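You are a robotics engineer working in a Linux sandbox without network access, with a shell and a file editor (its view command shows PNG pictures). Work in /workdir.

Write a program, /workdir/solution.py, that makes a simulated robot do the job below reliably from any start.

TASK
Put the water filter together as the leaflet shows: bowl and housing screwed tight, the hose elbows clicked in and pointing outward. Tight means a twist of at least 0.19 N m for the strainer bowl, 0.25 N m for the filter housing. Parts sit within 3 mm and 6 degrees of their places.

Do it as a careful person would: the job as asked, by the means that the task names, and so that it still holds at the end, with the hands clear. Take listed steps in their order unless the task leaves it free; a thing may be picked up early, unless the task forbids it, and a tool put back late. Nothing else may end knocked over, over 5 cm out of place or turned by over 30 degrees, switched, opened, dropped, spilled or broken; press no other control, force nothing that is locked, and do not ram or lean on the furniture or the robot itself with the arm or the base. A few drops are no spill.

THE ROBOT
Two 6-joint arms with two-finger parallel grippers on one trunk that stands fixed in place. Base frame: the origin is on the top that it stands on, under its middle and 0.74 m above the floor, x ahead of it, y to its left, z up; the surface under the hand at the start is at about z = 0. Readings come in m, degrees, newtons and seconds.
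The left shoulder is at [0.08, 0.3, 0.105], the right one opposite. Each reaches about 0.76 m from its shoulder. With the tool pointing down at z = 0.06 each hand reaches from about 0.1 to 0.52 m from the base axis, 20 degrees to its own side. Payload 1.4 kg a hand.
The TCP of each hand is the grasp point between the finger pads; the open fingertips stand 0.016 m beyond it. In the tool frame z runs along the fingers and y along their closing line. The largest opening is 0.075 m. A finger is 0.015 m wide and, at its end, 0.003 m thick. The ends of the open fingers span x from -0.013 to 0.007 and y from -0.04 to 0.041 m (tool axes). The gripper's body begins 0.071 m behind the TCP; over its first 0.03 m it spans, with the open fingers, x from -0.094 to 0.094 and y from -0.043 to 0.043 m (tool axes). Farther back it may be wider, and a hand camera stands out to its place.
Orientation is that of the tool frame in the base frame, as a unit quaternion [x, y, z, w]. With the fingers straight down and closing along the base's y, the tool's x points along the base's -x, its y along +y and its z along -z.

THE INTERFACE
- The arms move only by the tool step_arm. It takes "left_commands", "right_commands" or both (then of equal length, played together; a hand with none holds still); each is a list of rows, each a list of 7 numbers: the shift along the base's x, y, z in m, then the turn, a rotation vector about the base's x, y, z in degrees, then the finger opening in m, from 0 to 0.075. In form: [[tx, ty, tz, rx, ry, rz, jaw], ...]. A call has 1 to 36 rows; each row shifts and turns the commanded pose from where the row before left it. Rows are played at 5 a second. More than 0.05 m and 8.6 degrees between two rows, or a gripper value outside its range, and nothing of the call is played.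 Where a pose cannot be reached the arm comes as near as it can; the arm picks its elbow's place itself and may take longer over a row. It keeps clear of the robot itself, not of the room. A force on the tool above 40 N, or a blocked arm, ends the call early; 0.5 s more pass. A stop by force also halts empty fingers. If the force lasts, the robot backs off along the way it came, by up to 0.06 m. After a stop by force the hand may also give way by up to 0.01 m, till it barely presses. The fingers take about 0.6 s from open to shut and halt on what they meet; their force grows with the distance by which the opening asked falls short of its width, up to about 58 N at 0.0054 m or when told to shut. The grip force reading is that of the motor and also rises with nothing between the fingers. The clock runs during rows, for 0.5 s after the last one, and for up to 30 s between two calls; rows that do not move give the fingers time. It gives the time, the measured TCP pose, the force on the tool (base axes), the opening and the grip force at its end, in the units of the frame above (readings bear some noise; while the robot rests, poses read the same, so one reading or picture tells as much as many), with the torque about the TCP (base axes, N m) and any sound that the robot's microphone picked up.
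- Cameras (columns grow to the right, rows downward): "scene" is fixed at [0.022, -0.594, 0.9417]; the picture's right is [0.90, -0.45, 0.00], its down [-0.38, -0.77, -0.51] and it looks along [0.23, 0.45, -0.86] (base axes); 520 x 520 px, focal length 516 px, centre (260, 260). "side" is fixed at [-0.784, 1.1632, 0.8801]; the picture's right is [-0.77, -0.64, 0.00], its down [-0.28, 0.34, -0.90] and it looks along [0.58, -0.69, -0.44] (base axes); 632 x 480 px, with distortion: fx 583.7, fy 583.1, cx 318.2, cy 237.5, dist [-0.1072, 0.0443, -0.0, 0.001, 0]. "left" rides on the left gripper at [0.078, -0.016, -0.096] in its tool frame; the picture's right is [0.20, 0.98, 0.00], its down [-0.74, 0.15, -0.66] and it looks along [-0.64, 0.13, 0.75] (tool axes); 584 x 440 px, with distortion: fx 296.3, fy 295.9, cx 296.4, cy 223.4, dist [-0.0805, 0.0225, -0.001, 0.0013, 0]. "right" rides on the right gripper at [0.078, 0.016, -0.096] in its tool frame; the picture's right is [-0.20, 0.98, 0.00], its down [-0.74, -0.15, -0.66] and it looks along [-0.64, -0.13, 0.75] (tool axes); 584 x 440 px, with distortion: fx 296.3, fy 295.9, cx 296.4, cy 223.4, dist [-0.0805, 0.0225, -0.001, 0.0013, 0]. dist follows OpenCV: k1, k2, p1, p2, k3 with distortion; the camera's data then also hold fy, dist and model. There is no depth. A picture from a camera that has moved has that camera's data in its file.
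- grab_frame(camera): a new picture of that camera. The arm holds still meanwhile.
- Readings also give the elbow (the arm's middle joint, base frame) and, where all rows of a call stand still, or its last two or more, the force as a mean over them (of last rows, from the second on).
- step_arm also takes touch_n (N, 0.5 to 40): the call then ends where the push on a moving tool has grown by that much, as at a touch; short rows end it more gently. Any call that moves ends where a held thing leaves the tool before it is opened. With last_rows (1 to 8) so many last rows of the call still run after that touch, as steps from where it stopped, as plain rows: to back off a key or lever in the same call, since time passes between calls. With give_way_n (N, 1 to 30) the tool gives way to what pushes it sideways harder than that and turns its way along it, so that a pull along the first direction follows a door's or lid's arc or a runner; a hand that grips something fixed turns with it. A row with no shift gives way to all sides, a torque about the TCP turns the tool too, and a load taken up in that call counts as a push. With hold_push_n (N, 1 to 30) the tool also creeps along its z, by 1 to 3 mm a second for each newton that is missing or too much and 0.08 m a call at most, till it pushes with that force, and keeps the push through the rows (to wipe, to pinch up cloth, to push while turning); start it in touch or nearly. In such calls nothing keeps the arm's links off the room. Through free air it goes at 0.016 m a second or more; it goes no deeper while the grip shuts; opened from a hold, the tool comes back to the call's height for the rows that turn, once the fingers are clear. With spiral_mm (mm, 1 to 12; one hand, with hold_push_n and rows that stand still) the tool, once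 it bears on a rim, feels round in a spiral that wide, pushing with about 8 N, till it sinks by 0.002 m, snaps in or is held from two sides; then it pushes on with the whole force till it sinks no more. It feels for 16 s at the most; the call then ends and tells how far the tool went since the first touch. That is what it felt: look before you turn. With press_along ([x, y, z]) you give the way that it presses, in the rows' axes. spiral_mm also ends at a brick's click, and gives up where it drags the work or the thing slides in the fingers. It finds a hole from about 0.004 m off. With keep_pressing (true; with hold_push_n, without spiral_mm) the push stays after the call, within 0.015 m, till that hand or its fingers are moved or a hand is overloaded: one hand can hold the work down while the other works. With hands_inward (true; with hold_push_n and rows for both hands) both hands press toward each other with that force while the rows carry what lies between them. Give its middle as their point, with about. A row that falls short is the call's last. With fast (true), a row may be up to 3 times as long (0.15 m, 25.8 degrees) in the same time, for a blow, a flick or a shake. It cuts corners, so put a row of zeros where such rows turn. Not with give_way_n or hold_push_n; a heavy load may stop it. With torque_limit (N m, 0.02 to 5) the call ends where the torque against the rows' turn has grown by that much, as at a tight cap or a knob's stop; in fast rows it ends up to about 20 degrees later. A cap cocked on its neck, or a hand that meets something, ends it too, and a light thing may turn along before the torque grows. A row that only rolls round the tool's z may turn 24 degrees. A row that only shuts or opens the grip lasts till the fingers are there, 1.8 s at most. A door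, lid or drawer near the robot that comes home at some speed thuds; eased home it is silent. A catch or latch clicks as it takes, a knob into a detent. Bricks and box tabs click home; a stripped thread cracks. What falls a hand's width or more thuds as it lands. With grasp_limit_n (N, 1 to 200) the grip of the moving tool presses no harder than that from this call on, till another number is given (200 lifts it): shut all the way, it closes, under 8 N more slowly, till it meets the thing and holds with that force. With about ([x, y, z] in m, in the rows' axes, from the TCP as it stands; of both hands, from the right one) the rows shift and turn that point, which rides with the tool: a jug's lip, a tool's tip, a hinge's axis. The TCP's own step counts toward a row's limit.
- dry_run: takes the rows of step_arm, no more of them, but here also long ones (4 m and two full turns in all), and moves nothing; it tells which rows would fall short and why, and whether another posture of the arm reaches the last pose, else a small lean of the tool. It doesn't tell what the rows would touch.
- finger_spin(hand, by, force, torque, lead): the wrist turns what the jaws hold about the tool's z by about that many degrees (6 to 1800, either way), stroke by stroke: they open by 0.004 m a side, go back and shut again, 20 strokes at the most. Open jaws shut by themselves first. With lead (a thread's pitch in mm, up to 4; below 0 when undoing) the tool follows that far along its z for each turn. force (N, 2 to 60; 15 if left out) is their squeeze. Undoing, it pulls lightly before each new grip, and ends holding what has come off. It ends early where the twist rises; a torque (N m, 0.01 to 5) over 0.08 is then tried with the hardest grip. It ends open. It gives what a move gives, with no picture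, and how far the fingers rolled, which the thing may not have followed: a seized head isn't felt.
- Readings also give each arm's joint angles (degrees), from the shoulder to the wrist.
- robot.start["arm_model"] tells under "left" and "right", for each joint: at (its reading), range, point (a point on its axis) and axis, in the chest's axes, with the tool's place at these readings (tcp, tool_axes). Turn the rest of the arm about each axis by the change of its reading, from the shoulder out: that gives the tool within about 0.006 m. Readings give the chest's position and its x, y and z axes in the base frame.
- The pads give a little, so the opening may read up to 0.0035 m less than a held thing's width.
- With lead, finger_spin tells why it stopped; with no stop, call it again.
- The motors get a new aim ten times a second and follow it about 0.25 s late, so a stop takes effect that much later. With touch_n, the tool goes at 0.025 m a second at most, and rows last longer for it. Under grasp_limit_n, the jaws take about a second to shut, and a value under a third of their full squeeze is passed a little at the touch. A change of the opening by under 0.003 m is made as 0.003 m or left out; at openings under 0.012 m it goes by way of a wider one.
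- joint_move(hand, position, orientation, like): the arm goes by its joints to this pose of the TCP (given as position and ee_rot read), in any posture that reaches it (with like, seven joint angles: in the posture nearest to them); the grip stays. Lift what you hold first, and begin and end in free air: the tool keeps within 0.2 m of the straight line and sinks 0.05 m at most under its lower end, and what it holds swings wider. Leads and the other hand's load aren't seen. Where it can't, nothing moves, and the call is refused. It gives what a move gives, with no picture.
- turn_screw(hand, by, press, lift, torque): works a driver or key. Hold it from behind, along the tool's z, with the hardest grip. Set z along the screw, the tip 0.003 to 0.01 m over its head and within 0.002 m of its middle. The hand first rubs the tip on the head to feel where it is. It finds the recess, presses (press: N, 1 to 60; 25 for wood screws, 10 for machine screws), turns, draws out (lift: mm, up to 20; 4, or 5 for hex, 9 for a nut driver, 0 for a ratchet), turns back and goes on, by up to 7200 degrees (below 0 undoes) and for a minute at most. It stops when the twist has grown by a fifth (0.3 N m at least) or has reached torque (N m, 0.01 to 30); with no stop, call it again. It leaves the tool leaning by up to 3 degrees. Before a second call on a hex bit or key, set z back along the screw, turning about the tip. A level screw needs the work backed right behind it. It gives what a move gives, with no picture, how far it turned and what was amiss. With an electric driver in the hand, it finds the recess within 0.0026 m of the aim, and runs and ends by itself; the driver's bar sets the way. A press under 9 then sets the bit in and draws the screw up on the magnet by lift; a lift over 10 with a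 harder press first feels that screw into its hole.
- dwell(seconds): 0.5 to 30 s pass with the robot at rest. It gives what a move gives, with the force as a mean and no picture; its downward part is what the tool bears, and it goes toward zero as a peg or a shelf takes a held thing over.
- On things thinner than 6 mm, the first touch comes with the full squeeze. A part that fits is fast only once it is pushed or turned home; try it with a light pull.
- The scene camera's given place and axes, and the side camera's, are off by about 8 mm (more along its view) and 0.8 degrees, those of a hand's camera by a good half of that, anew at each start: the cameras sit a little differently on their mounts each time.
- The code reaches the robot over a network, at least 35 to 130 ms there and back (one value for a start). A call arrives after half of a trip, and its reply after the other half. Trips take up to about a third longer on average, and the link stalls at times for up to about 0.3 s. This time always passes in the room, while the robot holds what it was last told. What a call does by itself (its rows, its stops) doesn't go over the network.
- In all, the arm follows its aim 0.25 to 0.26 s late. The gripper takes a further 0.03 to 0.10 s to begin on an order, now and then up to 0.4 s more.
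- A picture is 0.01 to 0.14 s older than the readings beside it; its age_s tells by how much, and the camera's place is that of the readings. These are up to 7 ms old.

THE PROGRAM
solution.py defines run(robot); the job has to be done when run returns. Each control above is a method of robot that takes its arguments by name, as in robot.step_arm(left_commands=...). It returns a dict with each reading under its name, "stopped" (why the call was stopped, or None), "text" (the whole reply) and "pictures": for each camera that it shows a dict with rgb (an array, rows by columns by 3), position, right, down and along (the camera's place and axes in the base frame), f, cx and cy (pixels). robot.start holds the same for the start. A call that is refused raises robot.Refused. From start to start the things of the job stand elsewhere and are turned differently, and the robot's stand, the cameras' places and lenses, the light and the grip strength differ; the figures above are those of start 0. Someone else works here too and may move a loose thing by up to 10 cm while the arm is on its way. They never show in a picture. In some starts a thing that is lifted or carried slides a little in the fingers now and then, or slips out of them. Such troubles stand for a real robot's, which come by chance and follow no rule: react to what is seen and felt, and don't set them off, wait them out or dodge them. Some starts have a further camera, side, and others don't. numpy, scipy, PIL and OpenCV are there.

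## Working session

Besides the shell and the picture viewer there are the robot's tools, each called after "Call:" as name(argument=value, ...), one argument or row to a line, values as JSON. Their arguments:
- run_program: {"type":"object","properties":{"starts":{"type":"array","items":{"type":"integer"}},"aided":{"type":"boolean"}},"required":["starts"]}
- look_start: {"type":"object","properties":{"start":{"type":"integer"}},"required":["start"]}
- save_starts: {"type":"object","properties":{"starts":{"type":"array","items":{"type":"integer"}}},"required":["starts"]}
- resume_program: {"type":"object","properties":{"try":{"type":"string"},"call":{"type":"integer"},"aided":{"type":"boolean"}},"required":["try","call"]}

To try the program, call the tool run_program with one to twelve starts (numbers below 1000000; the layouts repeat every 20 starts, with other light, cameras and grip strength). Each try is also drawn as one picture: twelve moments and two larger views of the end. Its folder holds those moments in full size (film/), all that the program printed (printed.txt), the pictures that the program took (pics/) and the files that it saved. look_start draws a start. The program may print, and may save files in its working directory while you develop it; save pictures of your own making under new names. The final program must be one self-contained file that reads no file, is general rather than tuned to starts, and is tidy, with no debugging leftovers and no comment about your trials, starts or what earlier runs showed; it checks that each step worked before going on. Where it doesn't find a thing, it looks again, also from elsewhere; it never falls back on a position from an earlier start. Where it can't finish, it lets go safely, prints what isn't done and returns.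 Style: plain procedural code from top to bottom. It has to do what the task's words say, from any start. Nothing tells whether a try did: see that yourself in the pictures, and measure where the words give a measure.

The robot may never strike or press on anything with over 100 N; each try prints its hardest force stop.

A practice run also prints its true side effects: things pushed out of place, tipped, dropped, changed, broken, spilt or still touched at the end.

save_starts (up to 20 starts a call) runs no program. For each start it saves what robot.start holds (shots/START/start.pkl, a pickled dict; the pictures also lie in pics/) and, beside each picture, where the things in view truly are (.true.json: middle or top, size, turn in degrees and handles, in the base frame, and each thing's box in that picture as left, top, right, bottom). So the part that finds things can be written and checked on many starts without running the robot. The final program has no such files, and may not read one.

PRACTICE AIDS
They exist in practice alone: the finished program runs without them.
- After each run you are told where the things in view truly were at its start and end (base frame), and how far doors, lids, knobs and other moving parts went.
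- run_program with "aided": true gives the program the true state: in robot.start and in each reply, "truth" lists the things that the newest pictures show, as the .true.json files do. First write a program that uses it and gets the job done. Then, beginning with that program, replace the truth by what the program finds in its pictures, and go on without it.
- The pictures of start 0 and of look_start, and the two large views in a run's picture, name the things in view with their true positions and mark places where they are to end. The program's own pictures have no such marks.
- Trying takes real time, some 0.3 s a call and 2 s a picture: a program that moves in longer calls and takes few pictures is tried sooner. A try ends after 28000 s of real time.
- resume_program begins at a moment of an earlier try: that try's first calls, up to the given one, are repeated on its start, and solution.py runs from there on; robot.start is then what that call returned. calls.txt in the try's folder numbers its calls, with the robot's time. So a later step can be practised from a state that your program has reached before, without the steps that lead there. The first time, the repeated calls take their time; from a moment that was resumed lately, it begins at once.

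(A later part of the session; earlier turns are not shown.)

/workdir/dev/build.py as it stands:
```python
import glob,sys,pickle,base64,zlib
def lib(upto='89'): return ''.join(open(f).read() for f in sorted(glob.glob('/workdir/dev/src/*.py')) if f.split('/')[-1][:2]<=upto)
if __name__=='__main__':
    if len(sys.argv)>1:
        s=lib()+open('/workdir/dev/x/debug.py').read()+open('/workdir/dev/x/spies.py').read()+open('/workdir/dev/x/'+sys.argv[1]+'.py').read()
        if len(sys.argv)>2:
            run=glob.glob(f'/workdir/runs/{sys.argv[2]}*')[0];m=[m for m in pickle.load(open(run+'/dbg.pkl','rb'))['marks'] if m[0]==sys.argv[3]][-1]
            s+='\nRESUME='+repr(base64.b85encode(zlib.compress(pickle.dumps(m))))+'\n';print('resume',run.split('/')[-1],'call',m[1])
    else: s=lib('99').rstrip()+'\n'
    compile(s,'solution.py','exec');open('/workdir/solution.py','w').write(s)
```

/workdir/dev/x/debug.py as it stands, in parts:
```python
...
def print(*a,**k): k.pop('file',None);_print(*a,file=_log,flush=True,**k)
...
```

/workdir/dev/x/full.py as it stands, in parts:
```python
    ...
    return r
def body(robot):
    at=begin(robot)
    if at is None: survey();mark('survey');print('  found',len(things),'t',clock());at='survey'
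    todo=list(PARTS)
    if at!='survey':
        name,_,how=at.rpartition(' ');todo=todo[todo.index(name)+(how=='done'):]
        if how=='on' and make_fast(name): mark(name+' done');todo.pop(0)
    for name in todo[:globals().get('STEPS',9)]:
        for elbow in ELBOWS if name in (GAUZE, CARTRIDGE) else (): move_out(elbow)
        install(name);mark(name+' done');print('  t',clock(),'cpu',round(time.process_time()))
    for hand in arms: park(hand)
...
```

```bash
cd /workdir/dev; cat src/40_motion.py
```

```text
# ---------------------------------------------------------------- talking to the robot

def take_readings(reply):
    for hand, arm in arms.items():
        s, j = SIDE[hand], reply[hand + "_joint angles"]
        q = np.radians([-s * j[0], j[1], j[3] - 90, j[4] - 90, s * (j[5] - 90), s * j[6]])
        read = frame(links(base_of(hand), q)[-1][:3, :3], reply[hand + "_position"])
        refined = solve_joints(base_of(hand), read)
        arm["q"] = refined if np.all(abs(refined - q) < DEG) else q
        arm["gap"] = reply[hand + "_finger_gap"]
        arm["force"] = np.array(reply.get(hand + "_mean force", reply[hand + "_force"]))
        arm["torque"] = np.array(reply[hand + "_ft_torque"])
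    return reply


def set_up(robot):
    job.clear()
    things.clear()
    job.update(robot=robot, sightings=[], heard="", unknown=0.1, level=0.0, random=np.random.default_rng(0))
    for hand in SIDE:
        arms[hand] = dict(drift=np.zeros(6), error=ERROR_USUAL, jaw=OPEN, load=None, failed=[], trail=[])
    take_readings(robot.start)
    for hand, arm in arms.items():
        picture = robot.start["pictures"][hand]
        camera = frame(axes(picture["along"], picture["right"]), picture["position"])
        arm["mount"] = inv(links(base_of(hand), arm["q"])[-1]) @ camera
        arm["aim"] = arm["q"]
        arm["lens"] = lens_of(picture)


def lens_of(picture):
    border = np.ones(picture["rgb"].shape[:2], bool)
    border[4:-4, 4:-4] = False
    return dict(f=picture["f"], fy=picture.get("fy", picture["f"]), cx=picture["cx"], cy=picture["cy"],
                dist=np.array(picture.get("dist", np.zeros(5)), float), border=border)


def snap(hand):
    """A new view from this hand's camera."""
    arm = arms[hand]
    picture = job["robot"].grab_frame(camera=hand)["pictures"][hand]
    view = dict(arm["lens"], rgb=np.ascontiguousarray(picture["rgb"][..., :3], np.uint8), hand=hand,
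                q=arm["q"], drift=arm["drift"], gap=arm["gap"],
                robot=fixed_solids() + limb_solids(hand) + arm_solids(OTHER[hand]))
    view["mask"] = hand_mask(view)
    return view


def rows_for(hand, path):
    poses = links(base_of(hand), np.array([arms[hand]["aim"], *path]))[-1]
    return [[*map(float, B[:3, 3] - A[:3, 3]), *map(float, np.degrees(rotvec(B[:3, :3] @ A[:3, :3].T))),
             float(arms[hand]["jaw"])] for A, B in zip(poses, poses[1:])]


def play(hand, path, rest=2, **options):
    """Sends the arm through these joint angles. Returns the last reply; its "cut"
    tells whether the move ended early."""
    arm = arms[hand]
    path = [q for a, b in zip([arm["aim"], *path], path) for q in joint_line(hand, a, b, 0.045, 8 * DEG)] + [path[-1]] * rest
    while True:
        part, path = path[:36], path[36:]
        reply = take_readings(job["robot"].step_arm(**{hand + "_commands": rows_for(hand, part)}, **options))
        reply["cut"] = bool(reply["stopped"]) or "out of reach" in reply["text"]
        job["heard"] += reply.get("heard", "")
        for q in [arm["q"]] if reply["cut"] or "hold_push_n" in options else part:
            arm["drift"] = np.clip(arm["drift"] + (q - arm["aim"]) / (0.4 * DEG), -1, 1)
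            arm["aim"] = q
        if reply["cut"] or not path:
            return reply


def mend_aim(hand):
    """In free air the joints trail their aim by their friction only: any more is a shift of the robot's own aim."""
    arm = arms[hand]
    arm["aim"] = arm["q"] + np.clip(arm["aim"] - arm["q"], -0.4 * DEG, 0.4 * DEG)


def joint_line(hand, start, goal, step=0.03, turn=7 * DEG):
    """Rows of joint angles from start to goal that ease in and out."""
    count = 1
    while True:
        k = np.linspace(0, 1, count + 1)
        path = start + (goal - start) * (0.5 * k + 0.25 * (1 - np.cos(math.pi * k)))[:, None]
        poses = links(base_of(hand), path)[-1]
        cosines = (np.einsum("nij,nij->n", poses[1:, :3, :3], poses[:-1, :3, :3]) - 1) / 2
        over = max(norm(np.diff(poses[:, :3, 3], axis=0)).max() / step, math.acos(min(cosines.min(), 1)) / turn)
        if over <= 1:
            return list(path[1:])
        count = max(count + 1, int(count * over))


def glide(hand, goal, step=0.015, **options):
    """Moves the tool straight to this pose, as far as the arm reaches."""
    arm, start = arms[hand], tool_now(hand)
    way = difference(start, goal)
    count = int(max(norm(way[:3]) / step, norm(way[3:]) / (5 * DEG))) + 1
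    q = joints_for(hand, np.array([between(start, goal, k / count) for k in range(count + 1)]))
    path = q[1:] - q[0] + arm["aim"]
    reachable = np.logical_and.accumulate(joint_margin(path) > 0)
    reply = play(hand, list(path[reachable]) or [arm["aim"]], **options)
    reply["cut"] |= not reachable.all()
    return reply


def sink(hand, distance, **options):
    """Lets the tool creep straight down by about this distance, or till it bears lightly on something."""
    play(hand, [arms[hand]["aim"]], rest=math.ceil(distance / 0.0038), hold_push_n=3, press_along=[0, 0, -1], **options)


def settle(hand, goal, point=(0, 0, 0), tolerance=0.5 * MM):
    """Nudges the aim until the soft joints have brought this point of the tool to
    where the goal has it; the height matters least. Returns how far it is still off."""
    arm, cut = arms[hand], False
    for attempt in range(9):
        now = tool_now(hand)
        off = norm((apply(now, point) - apply(goal, point)) * [1, 1, 0.5]) + 0.02 * norm(difference(now, goal)[3:])
        missing = (joints_for(hand, goal, arm["drift"]) - arm["q"]) * (1 if off > 0.002 else 0.7)
        if off < tolerance * max(1, attempt / 3) or cut or attempt == 8 or norm(arm["force"]) > 6 or joint_margin(arm["aim"] + missing) < 0:
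            if off < 0.003:
                mend_aim(hand)
            return off
        drift, q = arm["drift"], arm["q"]
        cut = play(hand, joint_line(hand, arm["aim"], arm["aim"] + missing), rest=1)["cut"]
        arm["drift"] = np.clip(drift + (arm["q"] - q) / (0.11 * DEG), -1, 1)


def set_jaw(hand, gap, **options):
    arms[hand]["jaw"] = min(max(gap, 0.0), OPEN)
    return play(hand, [arms[hand]["aim"]], rest=3, **options)
```

View /tmp/a.png

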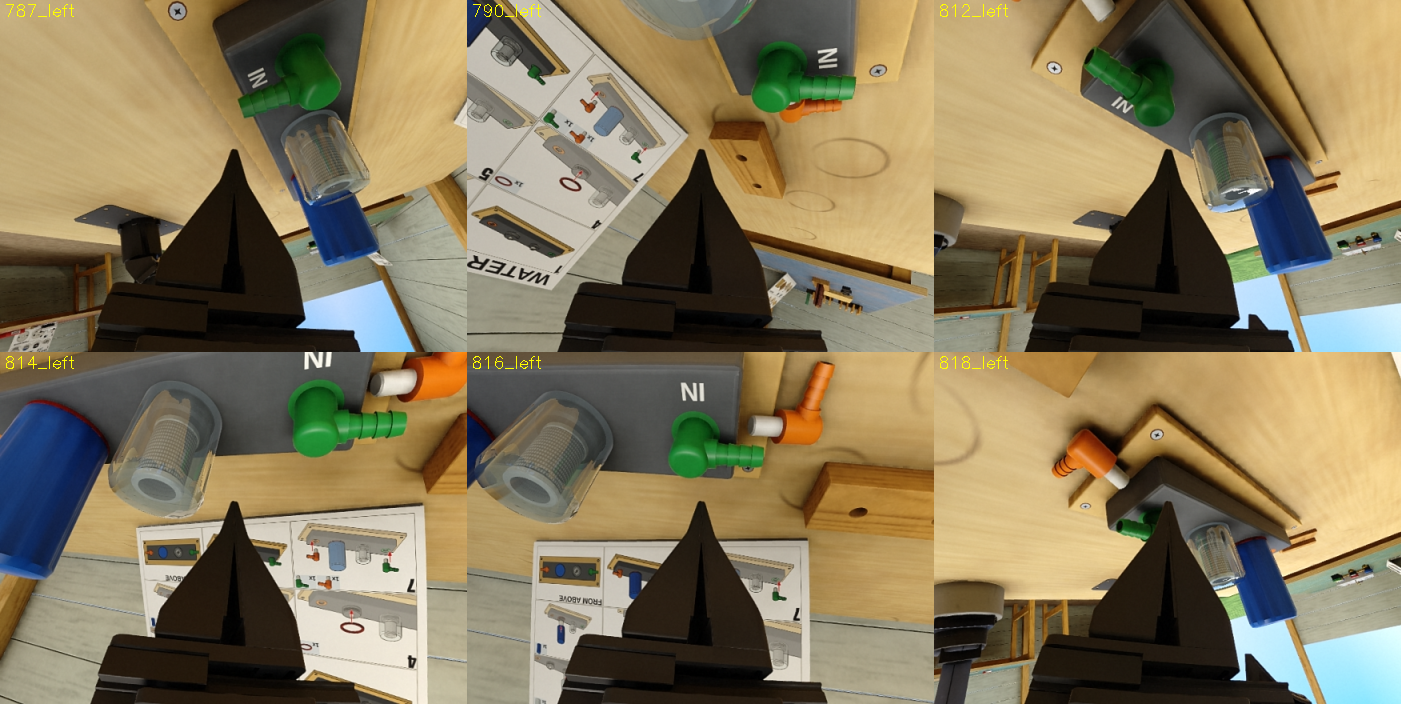

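```bash
cd /workdir/runs; for r in 04[3-9]_* 05*; do [ -f $r/log.txt ] && { echo -n "$r: "; grep -E "find_on_head seal ring|touch_top" $r/log.txt | awk '/seal ring/{f=1} f{print}' | awk '/find_on_head seal/{printf "%s | ", $0; g=1; next} g{printf "%s | ", $0; g=0}' | sed 's/find_on_head seal ring//g; s/  */ /g' | cut -c1-520; echo; }; done
```

```text
043_start26:  [ 0.4 0. -0.6] [-0.7 0.4 0. ] | 

043_start29:  [ 0.1 0.4 -0.8] [-0.6 -1. 0. ] | 

043_start31:  [ 0. 0.4 -0.7] [0.2 0.7 0. ] | 

043_start32:  [ 0.2 -0.3 6.8] [-12.4 -3.8 -0. ] | touch_top left at [ 1.1 -0.4 4.4] | [ 0.6 0.2 -0.4] [ 0.5 0.3 -0. ] | 

044_start32: 
045_start31: 
047_start117:  [ 0.6 0. -1.1] [-0.2 0.3 -0. ] | 

047_start43:  [ 0.5 0.2 -0.2] [-0.3 1.4 0. ] | 

047_start45:  [ 0.2 -0.1 -1. ] [-0.1 -0.6 0. ] | 

047_start47:  [-0.2 0.4 -0.5] [ 1.1 -1.2 -0. ] | 

047_start49:  [ 0.4 -0.7 -0.4] [-1.2 -0.9 0. ] | 

047_start51:  [-0.4 0.1 -0.7] [-0.5 -0.7 0. ] | 

047_start52:  [ 0. -0.2 6.9] [-12.8 0.9 -0. ] | touch_top left at [0.9 0.3 9.6] | [ 0.6 0.1 -0.5] [0.9 0.4 0. ] | 

047_start58:  [-0. -0.1 8.4] [ 10.8 -13.6 0. ] | touch_top right at [0.5 0.1 4.4] | [ 0.2 0.2 -0.8] [ 0.2 -0.1 0. ] | 

050_start137:  [-0.5 0.4 -1.1] [-1. -0.4 0. ] | 

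050_start61:  [ 0.5 0.2 -0.9] [-0.2 0. -0. ] | 

050_start62:  [-0.2 -0.3 -0.3] [ 0.5 -1.5 -0. ] | 

050_start64:  [-0.6 0.3 -0.8] [-0.9 1.1 -0. ] | 

050_start66:  [-0.4 -0.2 -0.6] [ 0.3 -0.2 -0. ] | 

050_start68:  [-0.2 -0.2 -0.8] [-0.7 -0.6 0. ] | 

050_start70:  [-0.6 -0.3 -0.7] [-0.5 0.4 0. ] | 

050_start75:  [-0.4 -0.6 -0.6] [-0.2 -0.3 0. ] | 

052_start61: 
053_start61: 
054_start70: 
055_start16:  [-0.5 -0.2 6.6] [-2.3 8.8 -0. ] | touch_top left at [-0.3 1.7 3.7] | [-0.6 -0.3 -0.7] [-0.9 0.5 0. ] | 

055_start17:  [-0. 0. -0.7] [0.1 0.6 0. ] | 

055_start203:  [-0.5 -0.2 -0.6] [ 0.5 0.2 -0. ] | 

055_start212:  [-0.5 0.5 -0.8] [-0.1 0.1 0. ] | 

055_start213:  [ 0.5 0.2 -0.9] [-0.3 -0.4 0. ] | 

055_start214:  [-0.1 -0.4 -0.7] [-0.5 0.4 0. ] | 

055_start219:  [ 0.2 -0.2 -0.5] [-0.6 -0.2 -0. ] | 

055_start22:  [ 0. -0.3 -0.8] [-0.8 0.2 -0. ] | 

055_start29:  [ 0.2 0.7 -0.9] [-0.3 0.1 -0. ] | 

055_start35:  [ 0. 0.5 -0.8] [-0.1 -0. 0. ] | 

055_start36:  [-0. 0. 7.9] [-16.8 -2.2 0. ] | touch_top left at [-1. -1.1 4.5] | [-0.7 -0.4 -0.9] [ 1.2 2.3 -0. ] | 

055_start70:  [ 0.5 0.4 -0.8] [ 0.1 -0.1 0. ] | 
```

```bash
cd /workdir/dev; sed -n 385,440p ../runs/056_start319/calls.txt | tr '\n' ';'; echo; sed -i 's/^def body(robot):/def body(robot):/' x/full.py; (echo "STEPS=3"; cat x/full.py) > x/three.py; python3 build.py three; grep -n "def grasp_at" -A12 src/70_grasp.py; grep -n "def holds_at" -A22 src/*.py; grep -n "def come_to" -A25 src/*.py
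```

```text
385 1023.3 s step_arm;386 1025.4 s step_arm;387 1027.8 s step_arm;388 1032.1 s step_arm;389 1032.2 s grab_frame;390 1038.2 s step_arm;391 1038.3 s grab_frame;392 1040.3 s step_arm;393 1043.4 s step_arm;394 1044.5 s step_arm;395 1046.3 s step_arm;396 1047.3 s step_arm;397 1048.4 s step_arm;398 1049.4 s step_arm;399 1051.4 s step_arm;400 1053.4 s step_arm;401 1057.1 s step_arm;402 1062.0 s step_arm;403 1062.1 s grab_frame;404 1068.5 s step_arm;405 1068.7 s grab_frame;406 1070.6 s step_arm;407 1072.5 s step_arm;408 1075.2 s step_arm;409 1076.2 s step_arm;410 1077.8 s step_arm;411 1078.9 s step_arm;412 1079.9 s step_arm;413 1081.0 s step_arm;414 1082.1 s step_arm;415 1083.1 s step_arm;416 1085.1 s step_arm;417 1087.2 s step_arm;418 1090.9 s step_arm;419 1095.0 s step_arm;420 1095.1 s grab_frame;421 1102.7 s step_arm;422 1102.9 s grab_frame;423 1104.9 s step_arm;424 1109.7 s step_arm;425 1110.9 s step_arm;426 1112.5 s step_arm;427 1113.5 s step_arm;428 1114.6 s step_arm;429 1115.7 s step_arm;430 1116.8 s step_arm;431 1117.9 s step_arm;432 1118.9 s step_arm;433 1120.8 s step_arm;434 1122.8 s step_arm;435 1126.3 s step_arm;436 1128.9 s step_arm;437 1129.1 s grab_frame;438 1135.3 s step_arm;439 1135.4 s grab_frame;440 1137.3 s step_arm;
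11:def grasp_at(line, lean, pad, width, merit):
12-    """A grasp that closes along the y axis of line, a frame on the part whose origin comes between
13-    that point (x, z) of the pads. The tool leans from the part's axis by lean degrees."""
14-    pose = line @ turned(Y, (lean + 180) * DEG) @ shift(-pad[0], 0, -pad[1])
15-    return dict(pose=pose, width=width, opening=width + SPARE, merit=merit - abs(lean) / 300, tipped=shift())
16-
17-
18-def lengthwise_grasp(side, lean, depth, skew, merit):
19-    """A grasp from an elbow's back to the tip of its spout."""
20-    line = shift(z=0.0364) @ turned(Z, side * (90 + skew) * DEG) @ shift(y=-side * 0.0138)
21-    return grasp_at(line, lean, (0.001, depth), 0.048, merit)
22-
23-
src/70_grasp.py:109:def holds_at(name, poses, rise, choices):
src/70_grasp.py-110-    """Those of the choices (hand, grasp) that work at one of these poses of a part:
src/70_grasp.py-111-    (merit, hand, grasp, that pose), best first. An elbow's first pose is its best."""
src/70_grasp.py-112-    found = []
src/70_grasp.py-113-    for hand, grasp in choices:
src/70_grasp.py-114-        ease = grasp["merit"] * ease_of(hand, name, grasp, poses, rise) ** 0.5
src/70_grasp.py-115-        if name in ELBOWS:
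src/70_grasp.py-116-            ease *= 0.93 + 0.07 * poses[:, :3, 0] @ poses[0, :3, 0]
src/70_grasp.py-117-        if ease.max() > 0:
src/70_grasp.py-118-            found.append((ease.max(), hand, grasp, poses[ease.argmax()]))
src/70_grasp.py-119-    return sorted(found, key=lambda hold: -hold[0])
src/70_grasp.py-120-
src/70_grasp.py-121-
src/70_grasp.py-122-def free_spots(name, count=24):
src/70_grasp.py-123-    """Places on the bench with room to put a part down, those near it first."""
src/70_grasp.py-124-    spots = np.vstack([middle_of(name), CELLS[IN_FRONT & (abs(CELLS[:, 1]) < 0.47)]]) * [1, 1, 0]
src/70_grasp.py-125-    room = nearness(frame(None, spots), np.array([[0, 0, 0.005], [0, 0, 0.03]]), solids_of((name,)) + fixed_solids(), 0.2)
src/70_grasp.py-126-    spots = spots[room > extent_of(name) / 2 + 0.025]
src/70_grasp.py-127-    chosen = []
src/70_grasp.py-128-    for spot in spots[np.argsort(norm(spots - middle_of(name)) + norm(spots - things["head"][:3, 3]))]:
src/70_grasp.py-129-        if all(norm(spot - other) > 0.055 for other in chosen):
src/70_grasp.py-130-            chosen.append(spot)
src/70_grasp.py-131-    return np.array(chosen[:2 * count]).reshape(-1, 3)
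src/75_handle.py:136:def come_to(hand, tool, opening):
src/75_handle.py-137-    """Brings the open hand in front of where it is to grasp. Tells whether it got there."""
src/75_handle.py-138-    before = tool @ shift(z=-BACK_OFF)
src/75_handle.py-139-    if make_way(hand) and go(hand, joints_for(hand, before), opening) and settle(hand, before, tolerance=1.5 * MM) < 0.005:
src/75_handle.py-140-        return True
src/75_handle.py-141-    shun(hand, tool)
src/75_handle.py-142-    return False
src/75_handle.py-143-
src/75_handle.py-144-
src/75_handle.py-145-def reach_in(hand, tool):
src/75_handle.py-146-    reply = glide(hand, tool, step=0.008, touch_n=10)
src/75_handle.py-147-    return (not reply["cut"] or norm(tool_now(hand)[:3, 3] - tool[:3, 3]) < 0.004) and settle(hand, tool, tolerance=0.7 * MM) < 0.004
src/75_handle.py-148-
src/75_handle.py-149-
src/75_handle.py-150-def pick(name, plan, views):
src/75_handle.py-151-    """Takes the part up as planned, if a last look shows it where it was. Tells whether it is in the hand."""
src/75_handle.py-152-    hand, grasp = plan["hand"], plan["grasp"]
src/75_handle.py-153-    if not come_to(hand, plan["here"] @ grasp["pose"], grasp["opening"]):
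src/75_handle.py-154-        return False
src/75_handle.py-155-    view = snap(hand)
src/75_handle.py-156-    share, _ = fit_thing(name, plan["here"], [view], (6, 4, 2), view)
src/75_handle.py-157-    _, pose = fit_thing(name, plan["here"], views + [view], (6, 4, 3, 2), view)
src/75_handle.py-158-    if is_sure(name, share + 0.2) and norm(apply(pose, MIDDLE[name]) - middle_of(name)) < 0.008:
src/75_handle.py-159-        things[name] = pose
src/75_handle.py-160-        tool = pose @ grasp["pose"]
src/75_handle.py-161-        below = lowest_of(name, pose).clip(-0.005, 0.002) + MM - apply(tool, hand_corners(hand, grasp["opening"]))[:, 2].min()
```

Call:
run_program(
  starts=[319],
  aided=true,
)

```text
start 319: the program ran to its end; ended at 1041 s after 394 calls; force stops 0; side effects: none; picture: runs/057_start319/film.png
truly, at the start (base frame, m): gauze strainer middle [0.514, 0.246, 0.02], turned 43.0 degrees; seal ring middle [0.389, -0.386, 0.02], turned 92.0 degrees; filter cartridge middle [0.429, -0.045, 0.04], turned -87.0 degrees; strainer bowl middle [0.151, 0.206, 0.024], turned -38.0 degrees; filter housing middle [0.22, -0.431, 0.029], turned -80.0 degrees; hose elbow middle [0.26, 0.227, 0.008], turned -31.0 degrees; hose elbow middle [0.278, 0.033, 0.013], turned -101.0 degrees; elbow block middle [0.425, 0.19, 0.013], turned -90.0 degrees; seal rest middle [0.389, -0.386, 0.009], turned -88.0 degrees; filter leaflet middle [0.584, -0.23, 0.133], turned -93.0 degrees
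truly, at the end (base frame, m): gauze strainer middle [0.35, -0.052, 0.074], turned 9.0 degrees; seal ring middle [0.35, -0.145, 0.044], turned 120.0 degrees; filter cartridge middle [0.429, -0.045, 0.04], turned -87.0 degrees; strainer bowl middle [0.35, -0.052, 0.071], turned 152.0 degrees; filter housing middle [0.22, -0.431, 0.029], turned -80.0 degrees; hose elbow middle [0.26, 0.227, 0.008], turned -31.0 degrees; hose elbow middle [0.278, 0.033, 0.013], turned -101.0 degrees; seal rest middle [0.389, -0.386, 0.009], turned -88.0 degrees; elbow block middle [0.425, 0.19, 0.013], turned -90.0 degrees; filter leaflet middle [0.584, -0.23, 0.133], turned -93.0 degrees
```

```bash
cd /workdir/dev; tail -22 ../runs/057_start319/log.txt | cut -c1-200; sed -n 340,390p ../runs/056_start319/calls.txt | tr '\n' ';'; grep -n "def back_off" -A14 src/*.py; cat > ../solution.py <<'E'
import cv2
def run(robot):
    print(robot.start["text"])
    for c in ("right",):
        robot.grab_frame(camera=c)
E
```

```text
  measure_load True views [54, 55, 56] vs nominal [-0.6  1.   2.2] [0.5 0.2 0. ]
  measure_load True views [57, 58, 59] vs nominal [1.  1.4 1.7] [ 1.  -1.2 -0. ]
  measure_load True views [60, 61, 62] vs nominal [-0.9  3.7  1.4] [ 3.1  1.2 -0. ]
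  measure_load True views [63, 64, 65] vs nominal [0.3 1.8 1.8] [ 0.9 -0.5 -0. ]
  measure_load True views [66, 67, 68] vs nominal [0.3 1.1 1.4] [ 0.4 -0.6 -0. ]
  sink [][1.5 0.1 7.8]
  bring_down True at [1.5 0.1 7.8]
== mark strainer bowl on call 236 view 69
  find_on_head strainer bowl [0.1 0.3 7.4] [ 1.  -0.8 44.9]
  plan_strokes right 26 lean 8.0
  144:-0.02  150:0.00  150:0.00  150:0.01  150:0.02  150:0.07  6:-0.03  24:0.04  150:0.21  24:0.26  24:0.20  24:0.28  24:0.37  24:0.41  24:0.45  find_on_head strainer bowl [0.4 0.1 0. ] [ 0.2  0.2 -0.
== mark strainer bowl done call 347 view 73
  t 931.9 cpu 66
  plan_for seal ring right merit 0.97 lean -0 w5
  close_on True gap 5.3 force 9.4
  measure_load True views [76, 77] vs nominal [ 0.5 -0.1 -0.7] [ 0.4  0.3 -0. ]
  measure_load True views [78, 79] vs nominal [ 0.3 -0.4 -0.6] [ 0.7  1.1 -0. ]
  bring_down True at [-0.5 -0.8 17.3]
== mark seal ring on call 388 view 80
  find_on_head seal ring [ 0.1  0.3 -1.1] [-0.4 -0.4 -0. ]
== mark seal ring done call 393 view 82
  t 1036.5 cpu 70
340 927.1 s step_arm;341 929.1 s step_arm;342 933.5 s step_arm;343 936.8 s step_arm;344 936.9 s grab_frame;345 941.4 s step_arm;346 941.5 s grab_frame;347 946.8 s step_arm;348 947.0 s grab_frame;349 952.6 s step_arm;350 952.7 s grab_frame;351 955.4 s step_arm;352 959.0 s step_arm;353 959.2 s grab_frame;354 962.0 s step_arm;355 964.5 s step_arm;356 965.7 s step_arm;357 967.6 s step_arm;358 972.0 s step_arm;359 972.1 s grab_frame;360 979.0 s step_arm;361 979.1 s grab_frame;362 985.8 s step_arm;363 988.0 s step_arm;364 989.1 s step_arm;365 990.1 s step_arm;366 991.2 s step_arm;367 992.4 s step_arm;368 993.5 s step_arm;369 994.5 s step_arm;370 995.6 s step_arm;371 996.7 s step_arm;372 996.8 s grab_frame;373 1004.1 s step_arm;374 1004.3 s grab_frame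;375 1011.4 s step_arm;376 1013.2 s step_arm;377 1014.3 s step_arm;378 1015.3 s step_arm;379 1016.4 s step_arm;380 1017.5 s step_arm;381 1018.5 s step_arm;382 1019.5 s step_arm;383 1020.6 s step_arm;384 1021.7 s step_arm;385 1023.3 s step_arm;386 1025.4 s step_arm;387 1027.8 s step_arm;388 1032.1 s step_arm;389 1032.2 s grab_frame;390 1038.2 s step_arm;src/75_handle.py:116:def back_off(hand):
src/75_handle.py-117-    glide(hand, tool_now(hand) @ shift(z=-BACK_OFF), step=0.01)
src/75_handle.py-118-
src/75_handle.py-119-
src/75_handle.py-120-def centred(in_hand, grasp):
src/75_handle.py-121-    """A part's pose in the hand after the closing fingers have squared and centred it."""
src/75_handle.py-122-    contact = in_hand @ grasp["pose"]
src/75_handle.py-123-    squared = rotm(np.cross(contact[:3, 1], [0, 1, 0])) @ contact[:3, :3]
src/75_handle.py-124-    return frame(squared, contact[:3, 3] * [1, 0, 1]) @ inv(grasp["pose"])
src/75_handle.py-125-
src/75_handle.py-126-
src/75_handle.py-127-def close_on(hand, name, grasp, force):
src/75_handle.py-128-    arm = arms[hand]
src/75_handle.py-129-    set_jaw(hand, 0.0, grasp_limit_n=force)
src/75_handle.py-130-    play(hand, [arm["aim"]])
```

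Call:
resume_program(
  try="056_start319",
  call=399,
)

```text
start 319: the program ran to its end; ended at 1052 s after 1 calls; force stops 0; side effects: none; picture: runs/058_start319/film.png
truly, at the start (base frame, m): gauze strainer middle [0.514, 0.246, 0.02], turned 43.0 degrees; seal ring middle [0.389, -0.386, 0.02], turned 92.0 degrees; filter cartridge middle [0.429, -0.045, 0.04], turned -87.0 degrees; strainer bowl middle [0.151, 0.206, 0.024], turned -38.0 degrees; filter housing middle [0.22, -0.431, 0.029], turned -80.0 degrees; hose elbow middle [0.26, 0.227, 0.008], turned -31.0 degrees; hose elbow middle [0.278, 0.033, 0.013], turned -101.0 degrees; elbow block middle [0.425, 0.19, 0.013], turned -90.0 degrees; seal rest middle [0.389, -0.386, 0.009], turned -88.0 degrees; filter leaflet middle [0.584, -0.23, 0.133], turned -93.0 degrees
truly, at the end (base frame, m): gauze strainer middle [0.351, -0.052, 0.074], turned 10.0 degrees; seal ring middle [0.35, -0.146, 0.053], turned 119.0 degrees; filter cartridge middle [0.429, -0.045, 0.04], turned -87.0 degrees; strainer bowl middle [0.35, -0.052, 0.071], turned 131.0 degrees; filter housing middle [0.22, -0.431, 0.029], turned -80.0 degrees; hose elbow middle [0.26, 0.227, 0.008], turned -31.0 degrees; hose elbow middle [0.278, 0.033, 0.013], turned -101.0 degrees; filter leaflet middle [0.584, -0.23, 0.133], turned -93.0 degrees; seal rest middle [0.389, -0.386, 0.009], turned -88.0 degrees; elbow block middle [0.425, 0.19, 0.013], turned -90.0 degrees
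time: 1051.4
left_position: [0.2235, 0.3928, 0.2036]
left_ee_rot: [-0.253, 0.957, 0.035, 0.136]
left_force: [-0.2, 0.6, 0.1]
left_ft_torque: [-0.05, 0.02, -0.01]
left_finger_gap: 0.0
left_grasp_force: 38.4
left_joint angles: [-29.7, -20.0, 0.0, 102.0, 82.0, 89.8, -0.1]
left_elbow: [-0.0009, 0.2651, 0.353]
right_position: [0.3447, -0.1338, 0.0814]
right_ee_rot: [-0.466, 0.873, 0.061, 0.126]
right_force: [-1.7, -1.1, -0.4]
right_ft_torque: [-0.03, -0.02, 0.0]
right_finger_gap: 0.0487
right_grasp_force: 0.0
right_joint angles: [30.3, 8.2, 0.0, 105.1, 51.9, 83.6, -25.1]
right_elbow: [0.1099, -0.2711, 0.3659]
right joints allow a turn about the tool's z of: [150.0, -90.0]
chest position: [-0.0, 0.0001, 0.1049]
chest axes: [[1.0, 0.0, 0.0], [0.0, 1.0, 0.0], [0.0, 0.0, 1.0]]
stopped in row 7 (right hand): the force on the tool changed by as much as was asked; the commanded pose now lies on the row's line, as far along as the tool got
```

```bash
cd /workdir/runs/058_start319; ls pics film; python3 -c "
import cv2,glob
f=sorted(glob.glob('pics/*right.png'))[-1];i=cv2.imread(f);print(cv2.imwrite('/tmp/a.png',cv2.resize(i,None,fx=2,fy=2,interpolation=cv2.INTER_CUBIC)))"
```

```text
film:
00_0s.png
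01_30s.png
02_79s.png
03_114s.png
04_174s.png
05_223s.png
06_347s.png
07_430s.png
08_606s.png
09_753s.png
10_988s.png
11_1052s.png

pics:
451_right.json
451_right.png
True
```

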